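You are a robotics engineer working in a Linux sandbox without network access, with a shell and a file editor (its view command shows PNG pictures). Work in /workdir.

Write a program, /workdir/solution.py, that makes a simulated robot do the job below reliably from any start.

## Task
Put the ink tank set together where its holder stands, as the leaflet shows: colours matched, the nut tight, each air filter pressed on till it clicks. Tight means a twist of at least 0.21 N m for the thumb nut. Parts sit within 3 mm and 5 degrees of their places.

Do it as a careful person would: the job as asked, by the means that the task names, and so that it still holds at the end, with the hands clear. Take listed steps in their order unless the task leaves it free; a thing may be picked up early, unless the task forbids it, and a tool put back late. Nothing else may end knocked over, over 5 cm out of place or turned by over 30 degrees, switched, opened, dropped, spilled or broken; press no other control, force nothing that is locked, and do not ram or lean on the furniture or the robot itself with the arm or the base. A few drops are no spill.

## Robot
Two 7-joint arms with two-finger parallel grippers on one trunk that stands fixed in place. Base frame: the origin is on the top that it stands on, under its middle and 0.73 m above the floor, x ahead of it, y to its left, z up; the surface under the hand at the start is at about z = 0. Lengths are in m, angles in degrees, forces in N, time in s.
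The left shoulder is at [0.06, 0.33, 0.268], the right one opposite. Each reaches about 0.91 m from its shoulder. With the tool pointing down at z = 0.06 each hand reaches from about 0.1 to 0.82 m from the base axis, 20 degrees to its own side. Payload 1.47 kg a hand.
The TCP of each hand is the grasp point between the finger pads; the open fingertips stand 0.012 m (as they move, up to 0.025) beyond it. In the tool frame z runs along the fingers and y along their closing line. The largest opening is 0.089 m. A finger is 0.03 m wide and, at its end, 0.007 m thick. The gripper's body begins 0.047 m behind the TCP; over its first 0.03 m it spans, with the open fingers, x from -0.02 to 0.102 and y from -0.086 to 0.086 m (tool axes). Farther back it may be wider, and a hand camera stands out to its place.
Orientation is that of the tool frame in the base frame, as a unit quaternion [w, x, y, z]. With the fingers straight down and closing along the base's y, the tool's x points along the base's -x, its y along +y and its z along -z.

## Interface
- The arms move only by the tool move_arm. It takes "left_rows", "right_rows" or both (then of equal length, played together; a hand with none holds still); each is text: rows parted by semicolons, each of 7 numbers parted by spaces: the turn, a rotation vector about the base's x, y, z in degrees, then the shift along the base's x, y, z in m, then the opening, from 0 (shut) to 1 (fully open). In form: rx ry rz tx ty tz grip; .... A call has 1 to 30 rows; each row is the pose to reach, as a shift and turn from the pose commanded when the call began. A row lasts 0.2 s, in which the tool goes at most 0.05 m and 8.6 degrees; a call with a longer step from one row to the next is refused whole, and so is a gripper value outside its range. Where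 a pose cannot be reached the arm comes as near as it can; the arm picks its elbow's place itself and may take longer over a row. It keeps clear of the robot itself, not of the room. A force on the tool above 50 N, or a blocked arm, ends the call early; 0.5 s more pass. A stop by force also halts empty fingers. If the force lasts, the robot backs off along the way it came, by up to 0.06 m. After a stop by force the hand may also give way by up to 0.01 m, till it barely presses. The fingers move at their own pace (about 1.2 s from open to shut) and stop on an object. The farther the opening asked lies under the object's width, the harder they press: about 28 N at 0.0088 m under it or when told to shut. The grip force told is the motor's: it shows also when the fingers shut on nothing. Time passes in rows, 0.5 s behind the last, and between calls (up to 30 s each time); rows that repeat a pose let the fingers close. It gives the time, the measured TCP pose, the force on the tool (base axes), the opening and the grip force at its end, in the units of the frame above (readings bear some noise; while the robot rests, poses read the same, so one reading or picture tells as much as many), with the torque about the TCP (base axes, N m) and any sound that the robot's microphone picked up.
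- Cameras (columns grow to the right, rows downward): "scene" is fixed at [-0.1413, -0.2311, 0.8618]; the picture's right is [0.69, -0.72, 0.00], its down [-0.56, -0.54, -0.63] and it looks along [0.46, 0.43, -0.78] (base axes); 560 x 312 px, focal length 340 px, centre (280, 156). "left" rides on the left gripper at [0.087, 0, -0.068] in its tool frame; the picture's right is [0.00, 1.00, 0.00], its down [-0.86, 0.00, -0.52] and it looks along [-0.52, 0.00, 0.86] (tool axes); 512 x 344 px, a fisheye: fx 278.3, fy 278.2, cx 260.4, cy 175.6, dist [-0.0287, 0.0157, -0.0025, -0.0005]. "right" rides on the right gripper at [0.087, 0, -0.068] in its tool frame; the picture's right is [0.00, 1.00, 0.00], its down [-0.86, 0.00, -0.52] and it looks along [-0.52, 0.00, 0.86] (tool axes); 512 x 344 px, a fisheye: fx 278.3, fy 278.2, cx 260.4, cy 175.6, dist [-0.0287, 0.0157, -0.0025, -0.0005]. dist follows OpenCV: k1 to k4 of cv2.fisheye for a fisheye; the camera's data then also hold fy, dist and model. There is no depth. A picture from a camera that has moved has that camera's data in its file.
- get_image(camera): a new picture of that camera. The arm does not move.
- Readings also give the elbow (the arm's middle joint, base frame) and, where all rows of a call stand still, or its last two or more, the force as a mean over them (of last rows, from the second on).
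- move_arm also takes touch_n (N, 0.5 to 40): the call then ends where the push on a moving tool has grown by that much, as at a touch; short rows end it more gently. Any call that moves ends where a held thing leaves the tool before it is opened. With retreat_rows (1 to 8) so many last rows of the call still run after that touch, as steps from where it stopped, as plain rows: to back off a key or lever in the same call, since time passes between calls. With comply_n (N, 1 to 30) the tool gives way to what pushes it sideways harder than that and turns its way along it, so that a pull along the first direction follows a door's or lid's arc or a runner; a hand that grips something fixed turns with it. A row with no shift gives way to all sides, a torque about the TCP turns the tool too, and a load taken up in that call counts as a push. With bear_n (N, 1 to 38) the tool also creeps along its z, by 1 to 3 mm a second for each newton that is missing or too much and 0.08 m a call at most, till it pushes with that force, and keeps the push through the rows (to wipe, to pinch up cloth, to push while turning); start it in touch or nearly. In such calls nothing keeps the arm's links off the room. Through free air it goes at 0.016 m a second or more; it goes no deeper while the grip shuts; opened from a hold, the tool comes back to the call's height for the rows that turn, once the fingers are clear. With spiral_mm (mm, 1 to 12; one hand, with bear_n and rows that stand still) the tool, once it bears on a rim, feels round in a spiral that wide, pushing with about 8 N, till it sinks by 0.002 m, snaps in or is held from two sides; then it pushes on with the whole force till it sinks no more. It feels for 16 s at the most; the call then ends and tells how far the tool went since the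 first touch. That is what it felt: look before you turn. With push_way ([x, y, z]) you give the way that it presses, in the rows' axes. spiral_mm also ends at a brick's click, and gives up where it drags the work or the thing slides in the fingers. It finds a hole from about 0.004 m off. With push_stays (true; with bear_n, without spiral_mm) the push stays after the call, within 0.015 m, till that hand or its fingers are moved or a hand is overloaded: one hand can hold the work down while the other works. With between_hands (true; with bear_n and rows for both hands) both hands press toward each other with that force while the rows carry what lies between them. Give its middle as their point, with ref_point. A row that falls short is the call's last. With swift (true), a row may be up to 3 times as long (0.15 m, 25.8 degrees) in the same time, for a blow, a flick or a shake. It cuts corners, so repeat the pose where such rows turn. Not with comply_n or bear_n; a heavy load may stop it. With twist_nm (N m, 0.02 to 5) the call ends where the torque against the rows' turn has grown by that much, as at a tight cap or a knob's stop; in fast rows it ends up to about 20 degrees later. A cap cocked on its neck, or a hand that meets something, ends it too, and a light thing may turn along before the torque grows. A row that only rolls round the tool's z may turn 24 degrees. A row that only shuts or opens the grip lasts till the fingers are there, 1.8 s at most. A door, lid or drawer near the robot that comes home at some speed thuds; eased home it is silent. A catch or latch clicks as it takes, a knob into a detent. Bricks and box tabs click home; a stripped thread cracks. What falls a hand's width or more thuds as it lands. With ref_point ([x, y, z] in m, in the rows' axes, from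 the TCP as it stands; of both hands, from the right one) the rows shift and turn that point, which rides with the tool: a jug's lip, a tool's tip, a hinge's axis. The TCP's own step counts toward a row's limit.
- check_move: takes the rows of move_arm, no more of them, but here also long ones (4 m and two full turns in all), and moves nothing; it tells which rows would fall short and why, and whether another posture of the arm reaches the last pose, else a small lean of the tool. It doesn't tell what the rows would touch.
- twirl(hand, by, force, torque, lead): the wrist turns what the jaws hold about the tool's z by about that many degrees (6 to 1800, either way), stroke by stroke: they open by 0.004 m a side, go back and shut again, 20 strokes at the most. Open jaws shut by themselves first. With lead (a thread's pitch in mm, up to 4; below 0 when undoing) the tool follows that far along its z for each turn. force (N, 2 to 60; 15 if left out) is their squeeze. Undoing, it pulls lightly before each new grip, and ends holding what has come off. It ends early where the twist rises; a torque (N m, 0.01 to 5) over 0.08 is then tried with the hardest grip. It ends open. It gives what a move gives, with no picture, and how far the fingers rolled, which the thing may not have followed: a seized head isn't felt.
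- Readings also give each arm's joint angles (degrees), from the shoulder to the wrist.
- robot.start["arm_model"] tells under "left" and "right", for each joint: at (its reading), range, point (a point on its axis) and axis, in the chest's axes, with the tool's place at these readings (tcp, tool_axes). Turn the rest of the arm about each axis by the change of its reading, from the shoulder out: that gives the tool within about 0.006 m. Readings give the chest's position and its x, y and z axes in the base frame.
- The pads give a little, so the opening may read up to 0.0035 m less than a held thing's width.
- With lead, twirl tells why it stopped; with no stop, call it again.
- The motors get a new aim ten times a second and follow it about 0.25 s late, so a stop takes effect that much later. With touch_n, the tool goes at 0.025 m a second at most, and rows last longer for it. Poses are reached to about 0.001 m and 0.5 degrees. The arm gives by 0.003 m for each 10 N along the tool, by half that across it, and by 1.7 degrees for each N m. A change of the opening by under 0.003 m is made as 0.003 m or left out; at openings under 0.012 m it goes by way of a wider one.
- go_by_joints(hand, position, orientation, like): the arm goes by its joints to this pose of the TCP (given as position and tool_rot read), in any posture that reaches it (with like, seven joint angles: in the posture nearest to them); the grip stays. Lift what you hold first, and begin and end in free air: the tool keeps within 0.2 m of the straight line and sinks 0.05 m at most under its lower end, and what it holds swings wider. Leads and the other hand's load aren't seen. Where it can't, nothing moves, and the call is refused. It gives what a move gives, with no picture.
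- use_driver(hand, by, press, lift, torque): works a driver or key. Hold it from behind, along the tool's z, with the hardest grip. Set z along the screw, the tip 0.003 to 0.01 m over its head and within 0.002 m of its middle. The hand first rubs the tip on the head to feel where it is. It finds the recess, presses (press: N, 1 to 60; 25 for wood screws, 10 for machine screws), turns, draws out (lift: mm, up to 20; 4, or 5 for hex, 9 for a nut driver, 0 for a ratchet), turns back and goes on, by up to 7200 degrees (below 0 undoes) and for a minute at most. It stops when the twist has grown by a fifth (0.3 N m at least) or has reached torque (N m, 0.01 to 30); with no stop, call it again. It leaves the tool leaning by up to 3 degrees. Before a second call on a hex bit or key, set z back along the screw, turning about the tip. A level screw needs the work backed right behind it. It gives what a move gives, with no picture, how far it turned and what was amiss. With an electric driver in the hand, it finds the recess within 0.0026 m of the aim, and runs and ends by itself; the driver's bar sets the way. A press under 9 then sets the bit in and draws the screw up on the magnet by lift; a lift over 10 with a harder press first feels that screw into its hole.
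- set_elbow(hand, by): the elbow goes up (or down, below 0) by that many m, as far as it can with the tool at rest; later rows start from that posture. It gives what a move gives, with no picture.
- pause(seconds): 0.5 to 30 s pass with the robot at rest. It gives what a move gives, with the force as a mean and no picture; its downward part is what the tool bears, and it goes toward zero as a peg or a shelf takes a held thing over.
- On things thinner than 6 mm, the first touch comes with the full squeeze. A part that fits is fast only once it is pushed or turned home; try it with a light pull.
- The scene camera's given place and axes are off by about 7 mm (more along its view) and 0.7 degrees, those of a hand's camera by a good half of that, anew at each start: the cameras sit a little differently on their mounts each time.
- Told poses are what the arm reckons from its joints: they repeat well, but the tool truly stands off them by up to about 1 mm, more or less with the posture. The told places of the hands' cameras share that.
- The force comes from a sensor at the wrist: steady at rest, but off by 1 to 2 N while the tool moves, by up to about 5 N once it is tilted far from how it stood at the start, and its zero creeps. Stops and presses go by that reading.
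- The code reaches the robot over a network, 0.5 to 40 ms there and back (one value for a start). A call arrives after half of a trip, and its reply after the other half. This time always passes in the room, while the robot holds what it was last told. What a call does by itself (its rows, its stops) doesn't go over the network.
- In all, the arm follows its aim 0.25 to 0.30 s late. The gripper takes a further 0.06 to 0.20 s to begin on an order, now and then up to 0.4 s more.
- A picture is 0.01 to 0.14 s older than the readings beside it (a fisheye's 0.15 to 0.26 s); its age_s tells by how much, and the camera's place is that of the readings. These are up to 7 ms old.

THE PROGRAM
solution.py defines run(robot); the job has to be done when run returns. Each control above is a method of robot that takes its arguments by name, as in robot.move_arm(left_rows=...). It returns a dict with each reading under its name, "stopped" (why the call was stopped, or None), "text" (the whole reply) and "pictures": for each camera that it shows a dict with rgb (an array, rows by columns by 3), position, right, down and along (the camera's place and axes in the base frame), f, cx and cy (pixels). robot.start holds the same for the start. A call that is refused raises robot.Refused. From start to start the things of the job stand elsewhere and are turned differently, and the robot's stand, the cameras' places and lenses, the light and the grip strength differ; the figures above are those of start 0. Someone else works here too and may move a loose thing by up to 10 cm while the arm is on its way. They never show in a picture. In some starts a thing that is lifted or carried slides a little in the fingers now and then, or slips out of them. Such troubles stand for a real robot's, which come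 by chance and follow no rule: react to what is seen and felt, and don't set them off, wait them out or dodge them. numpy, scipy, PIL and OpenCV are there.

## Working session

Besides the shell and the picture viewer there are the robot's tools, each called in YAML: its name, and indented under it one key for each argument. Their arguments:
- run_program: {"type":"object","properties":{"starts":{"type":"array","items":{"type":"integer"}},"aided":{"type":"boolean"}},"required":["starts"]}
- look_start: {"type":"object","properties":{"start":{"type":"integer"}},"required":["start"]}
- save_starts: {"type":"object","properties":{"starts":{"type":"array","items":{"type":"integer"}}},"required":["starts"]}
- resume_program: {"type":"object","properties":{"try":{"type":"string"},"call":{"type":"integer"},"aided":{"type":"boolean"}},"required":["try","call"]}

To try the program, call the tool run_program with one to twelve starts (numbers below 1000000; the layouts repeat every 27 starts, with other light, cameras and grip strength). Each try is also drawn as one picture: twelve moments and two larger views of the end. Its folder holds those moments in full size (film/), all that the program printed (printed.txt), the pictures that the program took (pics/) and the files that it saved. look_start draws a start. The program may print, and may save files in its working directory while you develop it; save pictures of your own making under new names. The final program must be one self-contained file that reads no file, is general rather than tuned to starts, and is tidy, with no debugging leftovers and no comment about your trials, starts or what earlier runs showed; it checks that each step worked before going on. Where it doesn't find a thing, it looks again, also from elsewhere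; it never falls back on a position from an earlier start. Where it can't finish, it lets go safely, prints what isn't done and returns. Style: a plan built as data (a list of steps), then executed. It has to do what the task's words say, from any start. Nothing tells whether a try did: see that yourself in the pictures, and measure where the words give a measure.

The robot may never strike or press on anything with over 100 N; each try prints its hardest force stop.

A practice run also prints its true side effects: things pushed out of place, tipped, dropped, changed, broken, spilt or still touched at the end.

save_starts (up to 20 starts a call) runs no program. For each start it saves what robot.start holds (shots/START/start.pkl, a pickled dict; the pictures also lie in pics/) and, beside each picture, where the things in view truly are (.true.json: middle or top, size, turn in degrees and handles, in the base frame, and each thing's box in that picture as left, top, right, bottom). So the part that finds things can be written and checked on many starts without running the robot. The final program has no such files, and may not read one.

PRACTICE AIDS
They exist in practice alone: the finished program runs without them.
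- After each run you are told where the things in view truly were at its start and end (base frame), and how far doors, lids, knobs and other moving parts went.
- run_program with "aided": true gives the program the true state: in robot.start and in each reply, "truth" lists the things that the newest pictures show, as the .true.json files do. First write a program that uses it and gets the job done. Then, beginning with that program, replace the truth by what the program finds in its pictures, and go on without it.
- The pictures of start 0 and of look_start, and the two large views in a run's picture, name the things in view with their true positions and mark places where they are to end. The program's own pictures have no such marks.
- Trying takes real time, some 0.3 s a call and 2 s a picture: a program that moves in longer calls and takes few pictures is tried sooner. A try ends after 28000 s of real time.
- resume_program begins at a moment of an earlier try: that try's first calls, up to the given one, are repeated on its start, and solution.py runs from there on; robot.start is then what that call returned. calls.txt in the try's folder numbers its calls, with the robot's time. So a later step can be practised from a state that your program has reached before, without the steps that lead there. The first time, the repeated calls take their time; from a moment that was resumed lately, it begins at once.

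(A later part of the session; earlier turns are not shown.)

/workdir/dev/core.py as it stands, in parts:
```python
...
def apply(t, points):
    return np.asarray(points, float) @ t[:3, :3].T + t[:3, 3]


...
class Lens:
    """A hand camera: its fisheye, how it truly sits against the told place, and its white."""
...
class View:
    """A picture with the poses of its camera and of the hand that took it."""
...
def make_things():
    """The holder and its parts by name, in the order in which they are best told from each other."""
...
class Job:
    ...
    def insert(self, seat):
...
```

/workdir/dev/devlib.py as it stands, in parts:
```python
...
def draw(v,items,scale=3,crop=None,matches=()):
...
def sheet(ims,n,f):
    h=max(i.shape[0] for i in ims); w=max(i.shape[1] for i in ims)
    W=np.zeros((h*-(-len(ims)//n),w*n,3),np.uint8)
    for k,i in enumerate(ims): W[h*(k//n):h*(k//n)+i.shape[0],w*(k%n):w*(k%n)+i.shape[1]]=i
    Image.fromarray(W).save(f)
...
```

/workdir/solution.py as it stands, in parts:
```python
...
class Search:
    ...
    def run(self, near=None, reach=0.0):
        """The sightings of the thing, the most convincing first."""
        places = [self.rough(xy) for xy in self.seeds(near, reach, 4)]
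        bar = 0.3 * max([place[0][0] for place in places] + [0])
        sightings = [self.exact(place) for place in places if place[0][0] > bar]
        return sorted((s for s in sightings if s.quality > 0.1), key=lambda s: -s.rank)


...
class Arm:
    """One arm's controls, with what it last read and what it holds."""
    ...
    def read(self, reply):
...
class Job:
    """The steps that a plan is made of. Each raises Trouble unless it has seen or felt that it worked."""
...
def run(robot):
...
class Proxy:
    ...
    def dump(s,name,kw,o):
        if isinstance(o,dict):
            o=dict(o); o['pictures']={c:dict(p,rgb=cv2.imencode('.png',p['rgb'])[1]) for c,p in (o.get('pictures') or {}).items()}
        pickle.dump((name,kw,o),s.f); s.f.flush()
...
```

```bash
cd /workdir; wc -l runs/012_start*/log.txt; cut -c1-230 runs/012_start0/log.txt | sed -n 150,400p
```

```text
  380 runs/012_start0/log.txt
  409 runs/012_start3/log.txt
  343 runs/012_start9/log.txt
 1132 total
 271   414     . move_arm  [260.6 176.1 174.4] F [-0.2, 0.4, -0.2] op 0.0396   
 273   415   refine pic 71 r 0.127 d [-0.2 -0.0 0.2] rot [0. 0. 0.] share 0.81
 273   415   refine pic 71 r 0.098 d [0.1 3.1 4.4] rot [1.2 0.1 0.1] share 0.62
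 273   415 TROUBLE the clamp bar doesn't look seated
 282   425   search clamp bar pic 74 3 views: [170.3 155.6 2.5] tilt 11.5 yaw 0.2 q 0.14 sh 0.34
 282   425   refine pic 74 r 0.098 d [0.2 -2.6 -3.5] rot [-0.9  1.4 -0.1] share 0.60
 282   425 STEP put the thumb nut on the stud
 291   436   search thumb nut pic 77 3 views: [306.3 11.4 9.0] tilt 0.0 yaw -1.4 q 0.80 sh 0.70
 291   436   move L merit 10.0 w 0.030 up None tool [306.3 11.4 48.7] tilt 180.0 yaw -121.4 held [0.0 0.0 39.7]
 293   442     . move_arm  [306.1 11.3 174.2] F [-0.5, 0.3, 0.0] op 0.0429   
 295   443   watch pic 78 ['holder 0.64/176', 'magenta filter 1.00/43', 'yellow filter 1.00/79', 'black filter 0.95/78']
 295   443   refine pic 78 r 0.025 d [-0.3 -0.2 0.0] rot [ 0. -0.  0.] share 0.72
 296   444     . move_arm  [305.8 11.5 118.0] F [-0.5, 0.1, 0.3] op 0.0429   
 298   446   refine pic 79 r 0.025 d [-0.0 0.2 -0.0] rot [0. 0. 0.] share 0.64
 299   446     . move_arm  [306.3 11.2 113.0] F [-0.1, 0.1, -0.1] op 0.0429   
 300   450     . move_arm {'touch_n': 5.0} [305.6 10.9 49.2] F [-0.4, -0.2, -0.2] op 0.0429   
 301   452     . move_arm  [305.6 11.0 49.2] F [-0.4, -0.1, 0.1] op 0.0297   
 305   459   in hand pic 80 d [1.5 0.0 -1.0] rot 3.1 shares [0.76 0.91 0.76] 0.91
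 305   459   refine pic 80 r 0.127 d [0.3 -0.0 0.1] rot [0.  0.1 0.1] share 0.71
 306   461     . move_arm {'touch_n': 5.0} [260.5 176.8 170.2] F [-0.3, 0.3, -0.2] op 0.0297   
 308   462   in hand pic 81 d [-0.8 0.0 0.7] rot 0.0 shares [0.7  0.67 0.7 ] 0.76
 308   462   refine pic 81 r 0.127 d [0.3 0.2 -0.2] rot [ 0.   0.1 -0.1] share 0.61
 309   463     . move_arm  [261.3 177.0 164.4] F [-0.7, 0.1, -0.2] op 0.0297   
 310   464     . move_arm  [261.1 176.9 164.4] F [-0.8, 0.4, -0.2] op 0.0297   
 311   466     . move_arm {'touch_n': 5.0} [260.9 177.0 158.8] F [-0.7, 1.2, 0.3] op 0.0297  the force on the tool changed by as much as was asked; the commanded p 
 312   468     . move_arm {'bear_n': 9, 'spiral_mm': 4} [260.2 177.4 152.5] F [-0.2, 0.1, 0.6] op 0.0297  it sank and bears again, or is held from two sides; the commanded pose ['the left tool went since the first touch: [-0.0009,
 313   469     . move_arm {'touch_n': 5.0} [260.2 177.4 152.5] F [-0.4, 0.1, 0.5] op 0.0297  the force on the tool changed by as much as was asked; the commanded p 
 313   469   lowered True off [-0.7 -0.0 4.8] rest 6.5
 314   470     . move_arm  [260.2 177.4 152.4] F [-0.6, 0.1, 0.2] op 0.0419   
 315   471     . move_arm  [260.2 177.4 202.8] F [-0.7, 0.1, -0.4] op 0.0419   
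 317   472   refine pic 82 r 0.127 d [-0.2 -0.1 -0.0] rot [0.  0.  0.1] share 0.66
 317   472   refine pic 82 r 0.025 d [0.7 -1.0 -1.3] rot [ 0.  0. -0.] share 0.83
 317   472 STEP tighten the thumb nut
 320   475   refine pic 83 r 0.131 d [0.2 -0.6 -0.3] rot [-0.   0.  -0.3] share 0.50
 321   476     . move_arm  [260.9 175.8 174.0] F [-0.3, 0.1, 0.0] op 0.0419   
 322   477     . move_arm {'touch_n': 5.0} [261.2 175.7 150.9] F [-0.7, -0.3, -0.3] op 0.0419   
 323   519     . twirl {'by': 720, 'lead': 1.0, 'torque': 0.3, 'force': 20} [260.3 175.4 149.4] F [-0.4, -0.2, 0.1] op 0.0446   ['fingers rolled: 720.0']
 324   571     . twirl {'by': 720, 'lead': 1.0, 'torque': 0.3, 'force': 20} [259.7 175.2 147.7] F [-0.3, -0.2, 0.0] op 0.0446   ['fingers rolled: 720.0']
 325   623     . twirl {'by': 720, 'lead': 1.0, 'torque': 0.3, 'force': 20} [259.7 175.1 146.5] F [-0.5, -0.3, 0.0] op 0.0439   ['fingers rolled: 720.0']
 326   624     . move_arm  [259.7 175.1 146.5] F [-0.4, -0.3, 0.2] op 0.0439   
 327   638     . twirl {'by': 720, 'lead': 1.0, 'torque': 0.3, 'force': 20} [260.0 175.7 146.8] F [-0.1, -0.5, 0.1] op 0.0439  the twist at the wrist rose to the torque asked for ['fingers rolled: 27.0']
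 328   640     . move_arm  [260.0 175.7 146.8] F [-0.2, -0.5, 0.2] op 0.0297   
 329   641     . move_arm {'twist_nm': 0.25} [260.0 175.7 146.8] F [-0.3, -0.1, 0.4] op 0.0297  the torque grew by the amount asked; the commanded pose is now the mea 
 330   642     . move_arm  [260.0 175.6 146.7] F [-0.4, -0.2, -0.1] op 0.0419   
 330   642 STEP put the cyan filter on its tank
 340   655   search cyan filter pic 86 3 views: [291.4 -127.9 9.0] tilt 0.0 yaw 0.9 q 0.78 sh 0.97 | [291.4 -127.9 9.0] tilt 0.0 yaw 0.9 q 0.78 sh 0.97
 340   655   move L merit 10.0 w 0.021 up None tool [291.4 -127.9 37.0] tilt 180.0 yaw 150.9 held [0.0 0.0 28.0]
 342   663     . move_arm  [291.4 -128.5 174.0] F [-0.2, 0.0, -0.2] op 0.0333   
 344   664   watch pic 87 ['yellow filter 0.99/69']
 344   664   refine pic 87 r 0.017 d [0.0 0.3 -0.0] rot [ 0.  -0.   3.7] share 0.99
 347   666   refine pic 88 r 0.017 d [-0.3 0.2 -0.0] rot [-0.  0.  5.] share 1.00
 348   667     . move_arm  [291.7 -127.4 101.3] F [-0.6, -0.2, 0.1] op 0.0333   
 349   671     . move_arm {'touch_n': 5.0} [291.2 -127.5 37.9] F [-0.5, 0.2, 0.1] op 0.0333   
 350   672     . move_arm  [291.2 -127.4 37.8] F [-0.3, -0.3, 0.0] op 0.0208   
 354   681   in hand pic 89 d [-7.4 0.0 9.0] rot 8.6 shares [0.34 0.38 0.35] 0.44
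 354   681   refine pic 89 r 0.131 d [-0.8 0.5 0.0] rot [-0.  0. -0.] share 0.68
 355   682     . move_arm {'touch_n': 5.0} [261.5 265.8 163.3] F [-0.8, 0.2, 0.0] op 0.0208   
 357   684   in hand pic 90 d [0.1 -0.0 -0.0] rot -0.0 shares [0.42 0.38 0.44] 0.45
 357   684   refine pic 90 r 0.131 d [-0.1 0.1 -0.0] rot [0. 0. 0.] share 0.60
 358   685     . move_arm  [260.4 265.6 158.1] F [-0.7, 0.4, 0.1] op 0.0208   
 359   686     . move_arm  [260.4 265.6 158.1] F [-0.3, 0.4, 0.1] op 0.0208   
 360   687     . move_arm {'touch_n': 5.0} [260.8 265.3 144.3] F [-0.8, 0.4, 0.3] op 0.0208   
 360   687   lowered True off [0.0 -0.4 -2.2] rest 1.5
 361   688     . move_arm  [260.8 265.3 144.2] F [-0.7, 0.6, 0.5] op 0.0323 HEARD thud  
 362   689     . move_arm  [260.5 265.0 194.1] F [-0.8, 0.3, -0.1] op 0.0323   
 364   690   refine pic 91 r 0.131 d [-0.2 0.0 -0.1] rot [-0.  0. -0.] share 0.65
 364   690   refine pic 91 r 0.017 d [0.0 0.0 0.0] rot [0. 0. 0.] share 0.00
 364   690 TROUBLE the cyan filter doesn't look seated
 373   700   search cyan filter pic 94 3 views: [261.5 318.0 9.0] tilt 0.0 yaw 0.2 q 0.53 sh 0.83
 382   711   search cyan filter pic 97 3 views: [261.4 318.0 9.0] tilt 0.0 yaw -4.4 q 0.69 sh 0.91
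 382   711   move L merit 6.8 w 0.021 up None tool [265.9 324.6 37.0] tilt 180.0 yaw -124.4 held [8.0 -0.0 28.0]
 384   717     . move_arm  [265.6 324.6 174.7] F [-0.2, 0.0, 0.4] op 0.0323   
 386   718   watch pic 98 ['holder 0.72/200', 'magenta filter 0.94/67']
 386   718   refine pic 98 r 0.017 d [-0.0 -0.2 -0.0] rot [-0. -0. -0.] share 0.96
 389   720   refine pic 99 r 0.017 d [-0.5 -0.1 -0.0] rot [-0.  -0.   2.5] share 0.97
 390   721     . move_arm  [265.2 324.4 101.9] F [-0.6, 0.1, 0.4] op 0.0323   
 391   725     . move_arm {'touch_n': 5.0} [265.6 324.3 36.8] F [-0.6, -0.2, -0.5] op 0.0323   
 392   727     . move_arm  [265.6 324.3 36.7] F [-0.6, 0.1, -0.3] op 0.0208   
 396   735   in hand pic 100 d [0.1 0.0 -0.0] rot 0.0 shares [0.68 0.77 0.7 ] 0.77
 396   735   refine pic 100 r 0.131 d [-0.0 -0.0 -0.1] rot [0. 0. 0.] share 0.65
 397   737     . move_arm {'touch_n': 5.0} [260.7 245.9 155.4] F [-0.4, 0.0, 0.1] op 0.0208   
 399   738   in hand pic 101 d [-0.9 0.0 0.7] rot 2.7 shares [0.39 0.61 0.45] 0.61
 399   738   refine pic 101 r 0.131 d [0.2 -0.4 -0.1] rot [-0.  0. -0.] share 0.57
 400   739     . move_arm  [260.3 246.9 149.7] F [-0.6, 0.1, -0.1] op 0.0208   
 401   740     . move_arm  [260.4 247.0 149.8] F [-0.9, 0.2, 0.0] op 0.0208   
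 402   742     . move_arm {'touch_n': 5.0} [260.8 246.5 138.6] F [-1.1, -0.1, 1.0] op 0.0208  the force on the tool changed by as much as was asked; the commanded p 
 402   742   lowered True off [-0.1 -0.7 0.1] rest 1.5
 403   743     . move_arm  [260.8 246.5 138.5] F [-0.4, 0.1, -0.1] op 0.0327   
 404   744     . move_arm  [260.0 247.2 188.2] F [-0.3, 0.3, 0.0] op 0.0327   
 406   745   refine pic 102 r 0.131 d [0.2 -0.2 -0.1] rot [-0.   0.  -0.1] share 0.66
 406   745   refine pic 102 r 0.017 d [0.6 -0.3 -1.1] rot [ 0.1  0.1 -0. ] share 0.78
 406   745 STEP press the cyan filter till it clicks
 409   748   refine pic 103 r 0.131 d [-0.2 -0.1 -0.1] rot [-0.   0.   0.1] share 0.60
 410   749     . move_arm  [261.3 253.5 174.0] F [-0.5, -0.1, 0.3] op 0.0   
 411   750     . move_arm  [260.4 252.9 162.9] F [-0.4, 0.0, -0.2] op 0.0   
 412   751     . move_arm {'touch_n': 3.0} [260.6 252.8 155.1] F [-0.3, -0.3, 0.3] op 0.0  the force on the tool changed by as much as was asked; the commanded p 
 413   752     . move_arm  [260.6 252.9 155.1] F [0.0, 0.0, 0.0] op 0.0   
 414   754     . move_arm  [261.0 253.0 154.9] F [-0.5, -0.4, 3.2] op 0.0   
 415   755     . move_arm  [261.4 252.5 154.7] F [-0.9, 0.9, 6.9] op 0.0   
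 416   756     . move_arm  [261.8 253.0 154.6] F [-2.8, -0.1, 11.1] op 0.0   
 417   757     . move_arm  [261.8 252.8 154.5] F [-3.2, 0.6, 13.0] op 0.0   
 418   758     . move_arm  [261.6 252.4 154.4] F [-2.2, 1.4, 16.4] op 0.0   
 419   759     . move_arm  [261.6 252.3 154.2] F [-1.0, 0.4, 19.1] op 0.0   
 420   760     . move_arm  [261.6 252.6 153.4] F [-2.4, 0.3, 22.5] op 0.0 HEARD snap  
 421   761     . move_arm  [260.5 253.4 155.1] F [-0.3, 0.1, -0.1] op 0.0   
 421   761 STEP put the magenta filter on its tank
 422   762     . move_arm  [260.2 253.7 173.8] F [-0.3, 0.0, 0.0] op 0.0   
 431   772   search magenta filter pic 106 3 views: [373.5 197.2 9.0] tilt 0.0 yaw 4.3 q 0.95 sh 0.93
 431   772   move L merit 10.0 w 0.021 up None tool [373.5 197.2 37.0] tilt 180.0 yaw 109.3 held [0.0 0.0 28.0]
 433   780     . move_arm  [373.6 197.7 174.8] F [-0.5, -0.4, -0.4] op 0.0327   
 435   781   watch pic 107 ['holder 0.62/482']
 435   781   refine pic 107 r 0.017 d [0.2 0.4 -0.0] rot [-0.  -0.   2.7] share 1.00
 438   783   refine pic 108 r 0.017 d [-0.0 0.2 -0.0] rot [ 0.  -0.   3.7] share 1.00
 439   784     . move_arm  [373.8 197.2 101.1] F [-0.4, 0.1, 0.0] op 0.0327   
 440   788     . move_arm {'touch_n': 5.0} [372.9 198.2 37.1] F [-0.5, 0.1, -0.3] op 0.0327   
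 441   789     . move_arm  [372.9 198.2 37.1] F [-0.6, 0.3, -0.1] op 0.0208   
 445   797   in hand pic 109 d [-1.8 0.0 1.7] rot 0.0 shares [0.49 0.66 0.66] 0.66
 445   797   refine pic 109 r 0.131 d [-0.4 0.5 0.2] rot [0. 0. 0.] share 0.61
 446   799     . move_arm {'touch_n': 5.0} [260.5 209.8 157.1] F [-0.7, 0.2, 0.0] op 0.0208   
 448   800   in hand pic 110 d [0.1 0.0 -0.0] rot 0.0 shares [0.68 0.67 0.68] 0.69
 448   800   refine pic 110 r 0.131 d [-0.1 -0.4 0.2] rot [0. 0. 0.] share 0.66
 449   801     . move_arm  [259.9 208.6 151.6] F [-0.8, 0.5, -0.3] op 0.0208   
 450   802     . move_arm  [259.9 208.7 151.8] F [-0.8, 0.2, -0.3] op 0.0208   
 451   803     . move_arm {'touch_n': 5.0} [260.3 208.5 145.0] F [-0.3, -0.1, 0.1] op 0.0208  the force on the tool changed by as much as was asked; the commanded p 
 452   807     . move_arm {'bear_n': 9, 'spiral_mm': 4} [260.1 211.3 136.8] F [0.3, 0.0, 0.6] op 0.0208 HEARD snap it sank and bears again, or is held from two sides; the commanded pose ['the left tool went since the first touch: 
 453   808     . move_arm {'touch_n': 5.0} [260.1 211.3 136.8] F [0.2, 0.1, 0.3] op 0.0208   
 453   808   lowered True off [0.1 2.2 -2.9] rest 1.5
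 454   809     . move_arm  [260.1 211.3 136.8] F [-0.2, 0.0, 0.0] op 0.0323   
 455   810     . move_arm  [260.1 211.0 187.2] F [-0.7, 0.1, -0.8] op 0.0323   
 457   811   refine pic 111 r 0.131 d [0.1 0.1 0.1] rot [0. 0. 0.] share 0.63
 457   811   refine pic 111 r 0.017 d [0.0 -0.2 0.0] rot [-0.1  0.   0. ] share 1.00
 457   811 TROUBLE the magenta filter doesn't look seated
 466   821   search magenta filter pic 114 3 views: 
 466   821   refine pic 114 r 0.017 d [0.5 -1.4 1.8] rot [-0.  -0.7 -0.4] share 0.89
 466   821 STEP press the magenta filter till it clicks
 466   821 STEP put the yellow filter on its tank
 475   832   search yellow filter pic 117 3 views: [297.3 -33.7 9.0] tilt 0.0 yaw -6.9 q 0.75 sh 0.84
 475   832   move L merit 10.0 w 0.021 up None tool [297.3 -33.7 37.0] tilt 180.0 yaw 158.1 held [0.0 0.0 28.0]
 477   835     . move_arm  [297.0 -33.7 174.2] F [-0.6, -0.3, -0.3] op 0.0323   
 479   836   watch pic 118 ['holder 0.69/224']
 479   836   refine pic 118 r 0.017 d [-0.1 0.1 -0.0] rot [-0.  -0.   5.4] share 0.99
 482   838   refine pic 119 r 0.017 d [-0.1 0.1 -0.0] rot [ 0.  -0.   3.1] share 1.00
 483   839     . move_arm  [297.1 -34.0 102.2] F [-0.4, 0.3, 0.2] op 0.0323   
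 484   843     . move_arm {'touch_n': 5.0} [297.6 -32.9 37.5] F [-0.4, 0.0, 0.1] op 0.0323   
 485   844     . move_arm  [297.6 -32.9 37.4] F [-0.5, -0.2, 0.2] op 0.0208   
 489   853   in hand pic 120 d [-1.8 0.0 1.9] rot -0.0 shares [0.49 0.54 0.52] 0.55
 489   853   refine pic 120 r 0.131 d [0.9 0.9 0.2] rot [-0.   0.1 -0.1] share 0.80
 490   855     . move_arm {'touch_n': 5.0} [261.0 141.9 157.8] F [-0.6, -0.1, 0.2] op 0.0208   
 492   856   in hand pic 121 d [0.1 0.0 -0.0] rot 0.0 shares [0.54 0.54 0.54] 0.57
 492   856   refine pic 121 r 0.131 d [-0.3 0.2 -0.1] rot [-0.   0.1 -0. ] share 0.76
 493   857     . move_arm  [260.6 142.2 151.5] F [-0.7, 0.2, -0.5] op 0.0208   
 494   858     . move_arm  [260.6 142.3 151.5] F [-0.6, -0.1, 0.0] op 0.0208   
 495   860     . move_arm {'touch_n': 5.0} [260.9 142.1 145.2] F [-0.7, -0.3, 0.7] op 0.0208  the force on the tool changed by as much as was asked; the commanded p 
 496   864     . move_arm {'bear_n': 9, 'spiral_mm': 4} [260.3 139.3 138.1] F [-0.3, -0.1, 1.1] op 0.0208  it sank and bears again, or is held from two sides; the commanded pose ['the left tool went since the first touch: [-0.0012
 497   864     . move_arm {'touch_n': 5.0} [260.3 139.3 138.1] F [-0.4, 0.2, 0.7] op 0.0208   
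 497   864   lowered True off [0.0 -2.8 -2.5] rest 1.5
 498   865     . move_arm  [260.3 139.3 138.1] F [-0.1, 0.0, 0.1] op 0.0327   
 499   866     . move_arm  [259.9 139.4 188.1] F [-0.7, -0.5, 0.1] op 0.0327   
 501   867   refine pic 122 r 0.131 d [-0.1 -0.0 0.1] rot [-0.  0. -0.] share 0.76
 501   867   refine pic 122 r 0.017 d [0.3 0.4 0.2] rot [0.1 0.2 0. ] share 0.97
 501   867 STEP press the yellow filter till it clicks
 501   867   route 2
 505   874   refine pic 123 r 0.131 d [-0.4 -1.0 -0.0] rot [ 0.   0.  -0.1] share 0.67
 506   875     . move_arm  [260.2 140.8 174.7] F [-0.4, -0.5, -0.1] op 0.0   
 507   876     . move_arm  [260.1 139.2 163.4] F [-0.3, -0.2, 0.0] op 0.0   
 508   877     . move_arm {'touch_n': 3.0} [260.3 139.2 155.2] F [-0.5, -0.1, 1.0] op 0.0  the force on the tool changed by as much as was asked; the commanded p 
 509   878     . move_arm  [260.2 139.3 155.2] F [-0.4, -0.2, 0.7] op 0.0   
 510   880     . move_arm  [260.6 138.9 155.1] F [-1.2, 0.5, 3.9] op 0.0   
 511   881     . move_arm  [260.7 138.8 154.9] F [-2.1, 1.3, 8.0] op 0.0   
 512   882     . move_arm  [260.7 138.8 154.8] F [-2.3, 1.6, 11.6] op 0.0   
 513   883     . move_arm  [260.7 138.9 154.8] F [-2.0, 0.6, 12.8] op 0.0   
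 514   884     . move_arm  [260.8 138.8 154.7] F [-3.2, 1.8, 17.1] op 0.0   
 515   885     . move_arm  [260.7 138.5 154.5] F [-2.0, 3.0, 20.3] op 0.0   
 516   886     . move_arm  [260.9 138.6 154.4] F [-3.0, 2.0, 23.7] op 0.0   
 517   888     . move_arm  [260.7 139.3 154.2] F [-2.1, 0.3, 26.7] op 0.0   
 518   889     . move_arm  [260.4 138.9 153.3] F [-3.7, 2.4, 30.2] op 0.0 HEARD snap  
 519   890     . move_arm  [259.9 139.9 154.8] F [-0.7, 0.1, -0.1] op 0.0   
 519   890 STEP put the black filter on its tank
 520   891     . move_arm  [260.0 139.6 174.8] F [-0.2, -0.1, 0.5] op 0.0   
 529   903   search black filter pic 126 3 views: [420.7 -150.4 9.0] tilt 0.0 yaw -3.9 q 0.54 sh 0.99
 529   903   move L merit 10.0 w 0.021 up None tool [420.7 -150.4 37.0] tilt 180.0 yaw 86.1 held [0.0 0.0 28.0]
 531   906     . move_arm  [420.4 -150.7 174.3] F [-0.3, 0.0, -0.1] op 0.0327   
 533   907   watch pic 127 []
 533   907   refine pic 127 r 0.017 d [0.1 0.2 -0.0] rot [-0.   0.   2.9] share 1.00
 536   910   refine pic 128 r 0.017 d [0.1 -0.3 -0.0] rot [-0.   0.  -3.3] share 1.00
 537   910     . move_arm  [420.5 -151.2 102.4] F [0.0, -0.1, 0.1] op 0.0327   
 538   914     . move_arm {'touch_n': 5.0} [420.5 -149.8 36.6] F [-0.2, -0.2, 0.3] op 0.0327   
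 539   916     . move_arm  [420.5 -149.8 36.5] F [-0.2, -0.2, 0.2] op 0.0208   
 543   921   in hand pic 129 d [-1.3 0.0 1.6] rot 0.0 shares [0.64 0.7  0.7 ] 0.70
 543   921   refine pic 129 r 0.131 d [0.6 0.7 -0.1] rot [ 0.  0. -0.] share 0.76
 544   923     . move_arm {'touch_n': 5.0} [260.1 99.7 156.7] F [-0.2, -0.1, 0.2] op 0.0208   
 546   924   in hand pic 130 d [0.6 0.0 0.0] rot 0.0 shares [0.7  0.68 0.74] 0.74
 546   924   refine pic 130 r 0.131 d [0.1 -0.2 -0.0] rot [0.  0.1 0. ] share 0.73
 547   925     . move_arm  [260.1 99.8 151.5] F [-0.3, -0.1, 0.4] op 0.0208   
 548   926     . move_arm  [260.1 99.8 151.5] F [-0.5, 0.0, 0.4] op 0.0208   
 549   927     . move_arm {'touch_n': 5.0} [260.3 98.9 143.6] F [-0.8, 0.0, 1.0] op 0.0208  the force on the tool changed by as much as was asked; the commanded p 
 549   927   lowered True off [0.2 -0.4 4.2] rest 1.5
 550   928     . move_arm  [260.5 100.3 143.7] F [0.0, 0.1, 0.1] op 0.0333   
 551   930     . move_arm  [260.7 100.1 193.8] F [-0.2, 0.3, -0.1] op 0.0333   
 553   931   refine pic 131 r 0.131 d [0.0 0.1 0.0] rot [ 0.  0. -0.] share 0.77
 553   931   refine pic 131 r 0.017 d [-0.6 0.7 -3.2] rot [0. 0. 0.] share 0.79
 553   931 STEP press the black filter till it clicks
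 556   934   refine pic 132 r 0.131 d [-0.5 -0.6 -0.2] rot [0.  0.1 0.1] share 0.61
 557   936     . move_arm  [260.1 98.3 174.7] F [-0.1, -0.3, 0.2] op 0.0   
 558   936     . move_arm  [260.5 97.7 163.4] F [-0.2, 0.1, 0.2] op 0.0   
 559   938     . move_arm {'touch_n': 3.0} [260.1 96.9 155.2] F [0.0, 0.2, 1.4] op 0.0  the force on the tool changed by as much as was asked; the commanded p 
 560   939     . move_arm  [260.1 97.0 155.2] F [0.1, 0.2, 1.2] op 0.0   
 561   940     . move_arm  [260.4 96.6 155.0] F [-0.2, 0.7, 4.4] op 0.0   
 562   941     . move_arm  [260.6 96.4 154.9] F [-0.6, 0.9, 7.7] op 0.0   
 563   942     . move_arm  [260.9 96.2 154.8] F [-1.6, 2.5, 12.0] op 0.0   
 564   943     . move_arm  [260.7 96.5 154.8] F [-0.7, 1.5, 13.6] op 0.0   
 565   945     . move_arm  [260.9 96.2 154.6] F [-0.7, 2.0, 16.7] op 0.0   
 566   946     . move_arm  [261.0 96.5 153.6] F [-3.2, 1.4, 19.8] op 0.0 HEARD snap  
 567   947     . move_arm  [260.0 97.6 155.1] F [-0.2, 0.1, 0.1] op 0.0   
 567   947 STEP check the finished set
 568   948     . move_arm  [260.0 97.1 173.9] F [-0.3, -0.3, -0.4] op 0.0   
 577   956   refine pic 135 r 0.131 d [-0.2 0.2 -0.8] rot [0.  0.1 0.1] share 0.60
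 577   956   refine pic 135 r 0.058 d [0.0 -0.2 0.2] rot [-0.1  0.3  0. ] share 0.81
 577   956   refine pic 135 r 0.058 d [0.3 0.7 0.1] rot [ 0. -0.  0.] share 0.78
 577   956   refine pic 135 r 0.058 d [0.5 -0.5 0.1] rot [-0.2  0.3  0.3] share 0.80
 577   956   refine pic 135 r 0.058 d [-0.3 -0.6 -0.2] rot [0.2 0.6 0.2] share 0.78
 577   956   refine pic 135 r 0.098 d [1.4 0.7 1.0] rot [-0.2 -0.4 -0.2] share 0.28
 577   956   refine pic 135 r 0.025 d [0.4 0.3 -0.0] rot [-0.1 -0.2  0. ] share 0.97
 577   956   refine pic 135 r 0.017 d [0.2 -0.1 -0.1] rot [ 0. -0. -0.] share 0.76
 577   956   refine pic 135 r 0.017 d [0.2 0.6 -0.2] rot [-0.  -0.2  0. ] share 0.94
 577   956   refine pic 135 r 0.017 d [0.2 -0.5 -0.1] rot [ 0.1 -0.   0. ] share 0.77
 577   956   refine pic 135 r 0.017 d [-0.2 -0.6 -0.8] rot [ 0.1 -0.   0. ] share 0.95
 577   956 STEP let go
 578   958     . move_arm  [160.1 161.5 224.4] F [-0.2, 1.9, -0.9] op 0.0119   
 578   958 STEP take the hands clear
 579   962 END pics 135 cpu 67
```

```bash
cd /workdir; grep -E "STEP|TROUBLE|in hand|lowered|HEARD|calibrate|REFUSED" runs/012_start3/log.txt | cut -c1-170 | head -120
```

```text
   0     0 STEP find the holder and the parts
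  43    59   calibrate [260.5 175.0 9.0] tilt 0.0 yaw 0.1 share 0.85 [0.9 -2.8 0.1 2.8 2.7 2.1]
  43    59   calibrate [280.5 175.0 9.0] tilt 0.0 yaw -179.9 share 0.61 [1.0 -2.8 0.2 2.6 2.4 1.8]
  43    59 STEP put the cyan tank into its pocket
  60   101 TROUBLE the cyan tank slipped out of the fingers
  91   137   in hand pic 26 d [0.6 0.0 4.7] rot 0.0 shares [0.29 0.44 0.75] 0.75
  94   143   in hand pic 27 d [0.1 0.0 -0.0] rot 0.0 shares [0.67 0.69 0.64] 0.69
  97   148   lowered True off [0.2 -0.6 1.3] rest 0.0
 101   151 STEP put the magenta tank into its pocket
 122   183   in hand pic 33 d [-0.0 0.0 -0.0] rot 0.0 shares [0.68 0.66 0.67] 0.68
 125   190   in hand pic 34 d [0.6 0.0 -2.6] rot -3.5 shares [0.4  0.45 0.44] 0.51
 130   200   lowered True off [0.1 -2.2 2.7] rest 0.0
 134   203 STEP put the yellow tank into its pocket
 155   234   in hand pic 40 d [-0.7 0.0 3.7] rot 0.0 shares [0.23 0.74 0.73] 0.75
 158   241   in hand pic 41 d [0.1 0.0 0.0] rot 0.0 shares [0.78 0.81 0.8 ] 0.81
 161   246   lowered True off [0.2 -0.8 0.8] rest 0.0
 165   249 STEP put the black tank into its pocket
 185   278   in hand pic 47 d [-0.5 0.0 0.0] rot -0.0 shares [0.65 0.65 0.66] 0.66
 188   281   in hand pic 48 d [-0.2 -0.0 -0.0] rot 0.0 shares [0.77 0.72 0.73] 0.77
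 213   324   in hand pic 53 d [-0.6 0.0 0.0] rot -0.0 shares [0.83 0.87 0.87] 0.87
 216   330   in hand pic 54 d [0.1 0.0 0.0] rot -0.0 shares [0.62 0.63 0.61] 0.66
 219   335   lowered True off [0.4 -0.1 -0.5] rest 0.0
 223   339 STEP lay the clamp bar over the tanks
 247   370   in hand pic 61 d [0.0 0.0 0.0] rot -0.0 shares [0.43 0.41 0.38] 0.43
 250   374   in hand pic 62 d [-0.1 -0.0 -0.0] rot 0.0 shares [0.59 0.62 0.62] 0.62
 253   378   lowered True off [0.6 -0.7 -0.6] rest 0.0
 257   382 TROUBLE the clamp bar doesn't look seated
 266   392 STEP put the thumb nut on the stud
 289   426   in hand pic 72 d [1.2 0.0 -0.9] rot 2.9 shares [0.6  0.84 0.74] 0.84
 292   429   in hand pic 73 d [-0.3 0.0 -0.0] rot 0.0 shares [0.86 0.81 0.81] 0.86
 297   437   lowered True off [-0.9 0.8 6.2] rest 6.5
 301   440 STEP tighten the thumb nut
 313   612 STEP put the cyan filter on its tank
 337   652   in hand pic 81 d [0.7 0.0 0.0] rot -0.0 shares [0.56 0.57 0.55] 0.57
 340   655   in hand pic 82 d [-7.5 0.0 9.2] rot 9.5 shares [0.36 0.31 0.4 ] 0.48
 343   659   lowered True off [0.3 -0.0 -1.7] rest 1.5
 344   660     . move_arm  [261.4 264.1 143.4] F [-0.4, -0.4, -0.2] op 0.0328 HEARD thud  
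 347   663 TROUBLE the cyan filter doesn't look seated
 379   709   in hand pic 92 d [-3.3 -0.0 1.9] rot -0.0 shares [0.67 0.67 0.67] 0.89
 384   718   in hand pic 93 d [0.1 -0.0 -0.0] rot -0.0 shares [0.78 0.78 0.78] 0.78
 410   758 TROUBLE the cyan filter slipped out of the fingers
 443   799   in hand pic 107 d [-0.8 0.0 -0.0] rot -0.0 shares [0.79 0.8  0.78] 0.80
 446   802   in hand pic 108 d [0.7 0.0 0.0] rot -0.0 shares [0.63 0.69 0.63] 0.69
 475   850   in hand pic 114 d [0.8 0.0 0.0] rot -0.0 shares [0.68 0.66 0.66] 0.68
 478   852   in hand pic 115 d [0.4 0.0 -0.0] rot 0.0 shares [0.39 0.4  0.42] 0.42
 481   856   lowered True off [0.4 -0.3 0.6] rest 1.5
 485   860 STEP press the cyan filter till it clicks
 498   876     . move_arm  [261.8 252.8 153.9] F [-3.3, 1.4, 20.0] op 0.0 HEARD snap  
 499   877 STEP put the magenta filter on its tank
 523   911   in hand pic 123 d [-0.8 0.0 0.0] rot 0.0 shares [0.62 0.68 0.65] 0.68
 526   914   in hand pic 124 d [-0.2 0.0 0.0] rot 0.0 shares [0.75 0.8  0.69] 0.80
 531   922   lowered True off [0.6 0.5 -0.0] rest 1.5
 535   925 STEP press the magenta filter till it clicks
 550   945     . move_arm  [261.0 211.1 153.9] F [-3.7, 1.4, 23.7] op 0.0 HEARD snap  
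 551   946 STEP put the yellow filter on its tank
 575   979   in hand pic 132 d [-2.2 0.0 2.5] rot 0.0 shares [0.37 0.46 0.43] 0.47
 578   982   in hand pic 133 d [-0.0 0.0 -0.0] rot 0.0 shares [0.54 0.55 0.54] 0.58
 581   986   lowered True off [-0.1 -0.7 4.0] rest 1.5
 585   989 TROUBLE the yellow filter doesn't look seated
 654  1092 TROUBLE the yellow filter isn't found
 714  1174 TROUBLE the yellow filter isn't found
 774  1253 TROUBLE the yellow filter isn't found
 834  1340 TROUBLE the yellow filter isn't found
 894  1424 TROUBLE the yellow filter isn't found
 954  1502 TROUBLE the yellow filter isn't found
1014  1589 TROUBLE the yellow filter isn't found
1074  1669 TROUBLE the yellow filter isn't found
1134  1748 TROUBLE the yellow filter isn't found
1134  1748 STEP let go
1134  1748 STEP take the hands clear
```

```bash
cd /workdir; cat dev/devlib.py dev/show.py; ls runs/012_start3 runs/012_start3/pics | head -30; grep -E "TROUBLE|in hand|lowered|HEARD|calibrate|REFUSED" runs/012_start9/log.txt | cut -c1-150 | head -60
```

```text
from core import *
import pickle,json
from PIL import Image
np.set_printoptions(precision=4,suppress=True,linewidth=200)
def truth(s): return {t['name']:t for t in json.load(open(f'/workdir/shots/{s%27}/pics/000_scene.true.json'))['things']}
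def toolof(r,h):
    w,x,y,z=r[h+'_tool_rot']; return pose(Rotation.from_quat([x,y,z,w]).as_matrix(),r[h+'_position'])
def whiten(lens,views):
    px=[]
    for v in views:
        u,w=np.meshgrid(np.arange(0,512,3),np.arange(0,220,3))
        g=v.on_level(u,w,0.0)
        ok=(g[...,0]>0.08)&(g[...,0]<0.5)&(g[...,1]>-0.3)&(g[...,1]<0.7)
        px.append(v.raw[w[ok],u[ok]])
    px=np.vstack(px).astype(float); lum=px.sum(1)
    level=np.percentile(lum,92)
    top=px[(lum>np.percentile(lum,80))&(px.max(1)<250)]
    c=np.median(top/top.sum(1,keepdims=True),0)
    lens.white=c*level
def loadviews(f):
    L=pickle.load(open(f,'rb')); lens={}; V=[]
    for e in L:
        h=e['cam']
        if h not in lens: lens[h]=Lens(e['pic'])
        v=View(e['pic'],lens[h],toolof(e['read'],h),e['read'][h+'_opening']); v.hand=h; v.tag=e['tag']; V.append(v)
    for h in lens:
        vs=[v for v in V if v.hand==h]
        whiten(lens[h],[v for v in vs if v.tag=='survey'] or vs)
        for v in vs: v.develop()
    return V,lens
def draw(v,items,scale=3,crop=None,matches=()):
    im=np.uint8(np.clip(v.raw/v.lens.white*230,0,255))
    im=cv2.resize(im,None,fx=scale,fy=scale,interpolation=cv2.INTER_CUBIC)
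    for sh,at in items:
        p=v.borders(sh,at)[0]
        for u in v.project(apply(at,p)) if len(p) else []:
            cv2.circle(im,tuple(np.int32((u+0.5)*scale)),1,(255,0,0),-1)
    for m in matches:
        for u in m.target: cv2.circle(im,tuple(np.int32((u+0.5)*scale)),1,(0,255,0),-1)
    if crop is not None:
        c,(w,h)=crop; u=np.int32((v.project(np.array(c))+.5)*scale)
        u=np.clip(u,-2000,3000); M=np.float32([[1,0,w/2-u[0]],[0,1,h/2-u[1]]]); im=cv2.warpAffine(im,M,(w,h))
    return im
def sheet(ims,n,f):
    h=max(i.shape[0] for i in ims); w=max(i.shape[1] for i in ims)
    W=np.zeros((h*-(-len(ims)//n),w*n,3),np.uint8)
    for k,i in enumerate(ims): W[h*(k//n):h*(k//n)+i.shape[0],w*(k%n):w*(k%n)+i.shape[1]]=i
    Image.fromarray(W).save(f)
def classmap(v):
    pal=np.array([[0,0,0],[0,255,255],[255,0,255],[255,255,0],[255,0,0],[200,200,200]],float)
    im=np.tensordot(v.like[:6].transpose(1,2,0),pal,1)+v.like[BOARD][...,None]*[0,40,120]
    return np.uint8(np.clip(im,0,255))

import os
def truepose(t):
    """pose of an upright truth entry in my frames"""
    return pose(turn(Z,t['yaw']+90),[*t['centre'][:2],t['foot_top_z'][0]])
def calviews(s):
    errs=pickle.load(open('/workdir/dev/errs2.pkl','rb'))[0]
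    V,lens=loadviews(f'/workdir/runs/006_start{s}/log.pkl')
    for h in lens:
        if (s,h) in errs: lens[h].error=np.array(errs[s,h])
    return V,lens
SETS=(0,4,7,8,11,13,14,15,16,17,24,26)
def mkthings(): return list(make_things().values())
def tname(n): return {'holder':'tank holder'}.get(n,n.replace(' tank',' ink tank').replace(' filter',' air filter'))
def compare(t,T):
    tr=T.get(tname(t.name))
    if tr is None or t.at is None: return 'missing'
    off={'holder':[0.002,0,0.055]}.get(t.name,[0,0,.05] if 'tank' in t.name else [0,0,.005] if 'bar' in t.name else [0,0,.014] if 'nut' in t.name else [0,0,.0105])
    d=(apply(t.at,off)-tr['centre'])*1000; tl=tilt_of(t.at)-tr['tilt']
    yaw=(heading(t.at[:3,0])-tr['yaw']-90+180)%360-180 if not t.is_round and tr['tilt']<45 else 0
    if 'bar' in t.name: yaw=(yaw+90)%180-90
    bad=np.abs(d).max()>2.5 or abs(tl)>5 or abs(yaw)>3
    return ('BAD ' if bad else '')+'d%s tilt %.0f(%+.0f) yaw%+.0f'%(d.round(1).tolist(),tr['tilt'],tl,yaw)
import sys; sys.path.insert(0,'/workdir/dev')
from devlib import *
rows=[]
for a in sys.argv[1:]:
    s,name=a.split(':'); s=int(s)
    V,lens=loadviews(f'/workdir/runs/006_start{s}/log.pkl'); T=truth(s); L,ats=pickle.load(open(f'/tmp/found{s}.pkl','rb')); th=mkthings()
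    for h in lens: lens[h].error,lens[h].white=L[h]
    for v in V: v.develop()
    k=[i for i,t in enumerate(th) if all(w in t.name for w in name.split('_'))][0]; c=np.array(T[th[k].name]['centre']); sc=2 if 'tank' in name else 5
    W=[v for v in V if v.lens.shows(v.project(c),0)]; W.sort(key=lambda v:np.isfinite(v.cast(unit(c-v.camera[:3,3])[None],[])[1][0])*10+np.linalg.norm(c-v.camera[:3,3]))
    for mode in (0,1):
        for v in (W+W[-1:]*9)[:9]:
            if mode: raw,wh=v.raw,v.lens.white; v.raw=classmap(v)*(wh/230)
            rows.append(draw(v,[(th[k].shape,ats[k])] if not mode and ats[k] is not None else [],sc,(c,(170,150))))
            if mode: v.raw=raw
sheet(rows,9,'/tmp/a.png')
runs/012_start3:
calls.pkl
calls.txt
film
film.png
log.txt
pics
printed.txt
solution.py

runs/012_start3/pics:
000_left.json
000_left.png
000_right.json
000_right.png
000_scene.json
000_scene.png
005_left.json
005_left.png
008_left.json
008_left.png
012_left.json
012_left.png
015_left.json
015_left.png
019_left.json
019_left.png
022_left.json
022_left.png
026_left.json
  43    61   calibrate [260.1 175.0 9.0] tilt 0.0 yaw -0.3 share 0.84 [-3.5 3.6 3.4 -2.6 -0.9 0.6]
  43    61   calibrate [280.2 174.9 9.0] tilt 0.0 yaw 179.7 share 0.63 [-3.3 3.5 3.5 -3.0 -1.3 0.2]
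  72   129   in hand pic 22 d [-0.7 0.0 -0.0] rot 0.0 shares [0.73 0.73 0.74] 0.75
  75   135   in hand pic 23 d [-0.3 -0.0 -0.0] rot 0.0 shares [0.72 0.73 0.76] 0.76
  78   140   lowered True off [0.9 -0.3 0.4] rest 0.0
 103   176   in hand pic 29 d [0.3 0.0 5.6] rot 0.0 shares [0.23 0.8  0.8 ] 0.80
 106   183   in hand pic 30 d [-0.1 0.0 0.0] rot -0.0 shares [0.58 0.59 0.58] 0.60
 109   188   lowered True off [0.9 -0.1 1.0] rest 0.0
 134   222   in hand pic 36 d [0.2 -0.0 -0.8] rot 0.0 shares [0.67 0.71 0.71] 0.72
 137   228   in hand pic 37 d [-1.0 0.0 0.6] rot -0.0 shares [0.56 0.65 0.58] 0.65
 140   234   lowered True off [0.6 -1.0 -0.6] rest 0.0
 165   267   in hand pic 43 d [-0.9 0.0 0.0] rot -0.0 shares [0.74 0.77 0.79] 0.79
 168   274   in hand pic 44 d [0.1 0.0 0.0] rot -0.0 shares [0.73 0.73 0.73] 0.73
 171   278   lowered True off [0.0 -0.3 -0.0] rest 0.0
 199   314   in hand pic 51 d [1.9 0.0 -2.3] rot 0.0 shares [0.35 0.48 0.44] 0.48
 202   317   in hand pic 52 d [-4.0 -0.0 3.6] rot -0.0 shares [0.33 0.49 0.47] 0.51
 205   323   lowered True off [0.5 1.1 -1.6] rest 0.0
 232   356   in hand pic 59 d [0.8 -0.0 -0.7] rot 3.5 shares [0.73 0.97 0.7 ] 0.97
 235   360   in hand pic 60 d [0.1 -0.0 -0.0] rot -0.0 shares [0.87 0.87 0.87] 0.87
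 240   367   lowered True off [0.2 -0.1 6.6] rest 6.5
 282   580   in hand pic 68 d [0.6 0.0 -0.0] rot -0.0 shares [0.72 0.75 0.77] 0.77
 285   582   in hand pic 69 d [-0.1 0.0 -0.0] rot -0.0 shares [0.77 0.75 0.75] 0.80
 290   590   lowered True off [0.5 1.0 0.4] rest 1.5
 309   613     . move_arm  [261.4 253.4 154.2] F [-3.8, 1.1, 28.1] op 0.0 HEARD snap  
 334   648   in hand pic 77 d [-0.6 0.0 -0.0] rot 0.0 shares [0.71 0.73 0.72] 0.73
 337   651   in hand pic 78 d [-0.4 -0.0 0.0] rot 0.0 shares [0.75 0.85 0.78] 0.85
 340   655   lowered True off [0.5 -0.6 0.4] rest 1.5
 358   673     . move_arm  [260.9 210.9 154.0] F [-3.5, 2.5, 24.1] op 0.0 HEARD snap  
 383   707   in hand pic 86 d [-0.2 -0.0 1.5] rot -0.0 shares [0.62 0.66 0.65] 0.72
 386   710   in hand pic 87 d [-0.1 0.0 -0.0] rot 0.0 shares [0.71 0.77 0.67] 0.77
 391   720   lowered True off [-0.0 0.1 -0.2] rest 1.5
 412   746     . move_arm  [259.6 138.5 154.0] F [-0.4, 3.7, 30.8] op 0.0 HEARD snap  
 437   778   in hand pic 95 d [-0.7 0.0 0.0] rot 0.0 shares [0.76 0.79 0.74] 0.79
 440   782   in hand pic 96 d [-0.3 0.0 0.6] rot 4.4 shares [0.65 0.92 0.72] 0.92
 445   798   lowered True off [0.7 -1.2 -0.6] rest 1.5
 464   819     . move_arm  [259.0 95.3 154.0] F [-0.7, 2.4, 26.6] op 0.0 HEARD snap  
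 475   830 TROUBLE the clamp bar doesn't look seated
```

```bash
cd /workdir/dev; cat > replay.py <<'EOF'
"""replay.py RUNDIR [module.py]: rerun a program against calls.pkl; saves /tmp/st_<run>.pkl with the state at each look."""
import sys,os,pickle,cv2,types,copy,numpy as np
def loadcalls(d):
    L=[]; f=open(d+'/calls.pkl','rb')
    while True:
        try: n,kw,o=pickle.load(f)
        except EOFError: break
        if isinstance(o,dict):
            o['pictures']={c:dict(p,rgb=cv2.imdecode(p['rgb'],1)) for c,p in o['pictures'].items()}
        L.append((n,kw,o))
    return L
class Done(BaseException): pass
class Fake:
    class Refused(Exception): pass
    def __init__(s,L): s.L=L; s.start=L[0][2]; s.k=1
    def __getattr__(s,name):
        def f(**kw):
            if s.k>=len(s.L): raise Done('out of calls')
            n,k2,o=s.L[s.k]
            if n!=name: raise Done(f'diverged at {s.k}: {name} vs {n}')
            s.k+=1
            if isinstance(o,str): raise s.Refused(o)
            return o
        return f
if __name__=='__main__':
    d=os.path.abspath(sys.argv[1].rstrip('/')); src=sys.argv[2] if len(sys.argv)>2 else d+'/solution.py'
    text=open(src).read(); tag=os.path.basename(d)
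    os.makedirs('/tmp/rp_'+tag,exist_ok=True); L=loadcalls(d); os.chdir('/tmp/rp_'+tag)
    m=types.ModuleType('sol'); sys.modules['sol']=m; exec(compile(text,src,'exec'),m.__dict__)
    S=[]; J=[]
    oi=m.Job.__init__
    def init(s,*a): oi(s,*a); J.append(s)
    m.Job.__init__=init
    ol=m.Arm.look; fake=Fake(L)
    def look(s,*a,**k):
        before=None if s.held is None else s.held.copy()
        v=ol(s,*a,**k); j=J[0]
        S.append(dict(n=len(S)+1,call=fake.k-1,hand=s.hand,tool=s.tool.copy(),opening=s.opening,error=s.lens.error.copy(),white=s.lens.white.copy(),
            load=s.load and s.load.name,before=before,held=None if s.held is None else s.held.copy(),
            things={n:None if t.at is None else t.at.copy() for n,t in j.things.items()},fitted=[t.name for t in j.fitted],inks=j.inks,
            board=j.room.board and (j.room.board[0].high,j.room.board[1])))
        return v
    m.Arm.look=look
    try: m.run(fake)
    except Done as e: print('replay:',e)
    pickle.dump(S,open(f'/tmp/st_{tag}.pkl','wb')); print(len(S),'looks')
EOF
cd /workdir; (python dev/replay.py runs/012_start0 & python dev/replay.py runs/012_start3; wait; python dev/replay.py runs/012_start9) 2>&1 | tail -30
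```

```text
find the holder and the parts: the holder doesn't look as it should
lay the clamp bar over the tanks: the clamp bar doesn't look seated
put the cyan filter on its tank: the cyan filter doesn't look seated
put the magenta filter on its tank: the magenta filter doesn't look seated
The set is put together.
135 looks
put the cyan tank into its pocket: the cyan tank slipped out of the fingers
lay the clamp bar over the tanks: the clamp bar doesn't look seated
put the cyan filter on its tank: the cyan filter doesn't look seated
put the cyan filter on its tank: the cyan filter slipped out of the fingers
put the yellow filter on its tank: the yellow filter doesn't look seated
put the yellow filter on its tank: the yellow filter isn't found
put the yellow filter on its tank: the yellow filter isn't found
put the yellow filter on its tank: the yellow filter isn't found
put the yellow filter on its tank: the yellow filter isn't found
put the yellow filter on its tank: the yellow filter isn't found
put the yellow filter on its tank: the yellow filter isn't found
put the yellow filter on its tank: the yellow filter isn't found
put the yellow filter on its tank: the yellow filter isn't found
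put the yellow filter on its tank: the yellow filter isn't found
Not done: put the yellow filter on its tank; press the yellow filter till it clicks; put the black filter on its tank; press the black filter till it clicks; check the finished set
317 looks
check the finished set: the clamp bar doesn't look seated
Not done: check the finished set
101 looks
```

```bash
cd /workdir/dev
cat > st.py <<'EOF'
from devlib import *
from replay import loadcalls
class Run:
    def __init__(s,tag):
        s.L=loadcalls('/workdir/runs/'+tag); s.S=pickle.load(open(f'/tmp/st_{tag}.pkl','rb')); s.things=make_things(); s.lens={}
    def view(s,n):
        st=s.S[n-1]; h=st['hand']; pic=s.L[st['call']][2]['pictures'][h]
        if h not in s.lens: s.lens[h]=Lens(s.L[0][2]['pictures'][h])
        last=[x for x in s.S if x['hand']==h][-1]
        s.lens[h].error,s.lens[h].white=last['error'],last['white']
        v=View(pic,s.lens[h],st['tool'],st['opening']); v.st=st; return v
EOF
cat > /tmp/a.py <<'EOF'
import sys; sys.path.insert(0,'/workdir/dev')
from st import *
ims=[]
for tag,ns in (('012_start0',(89,90,100,101,109,120)),('012_start3',(81,82,92,115,132,133))):
    R=Run(tag)
    for n in ns:
        v=R.view(n); t=R.things[v.st['load']]; at=v.tool@v.st['held']
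        ims.append(draw(v,[(t.shape,at)],4,(apply(v.tool,[0,0,0.015]),(400,400))))
sheet(ims,4,'/tmp/a.png')
EOF
python /tmp/a.py
```

```text
(no output)
```

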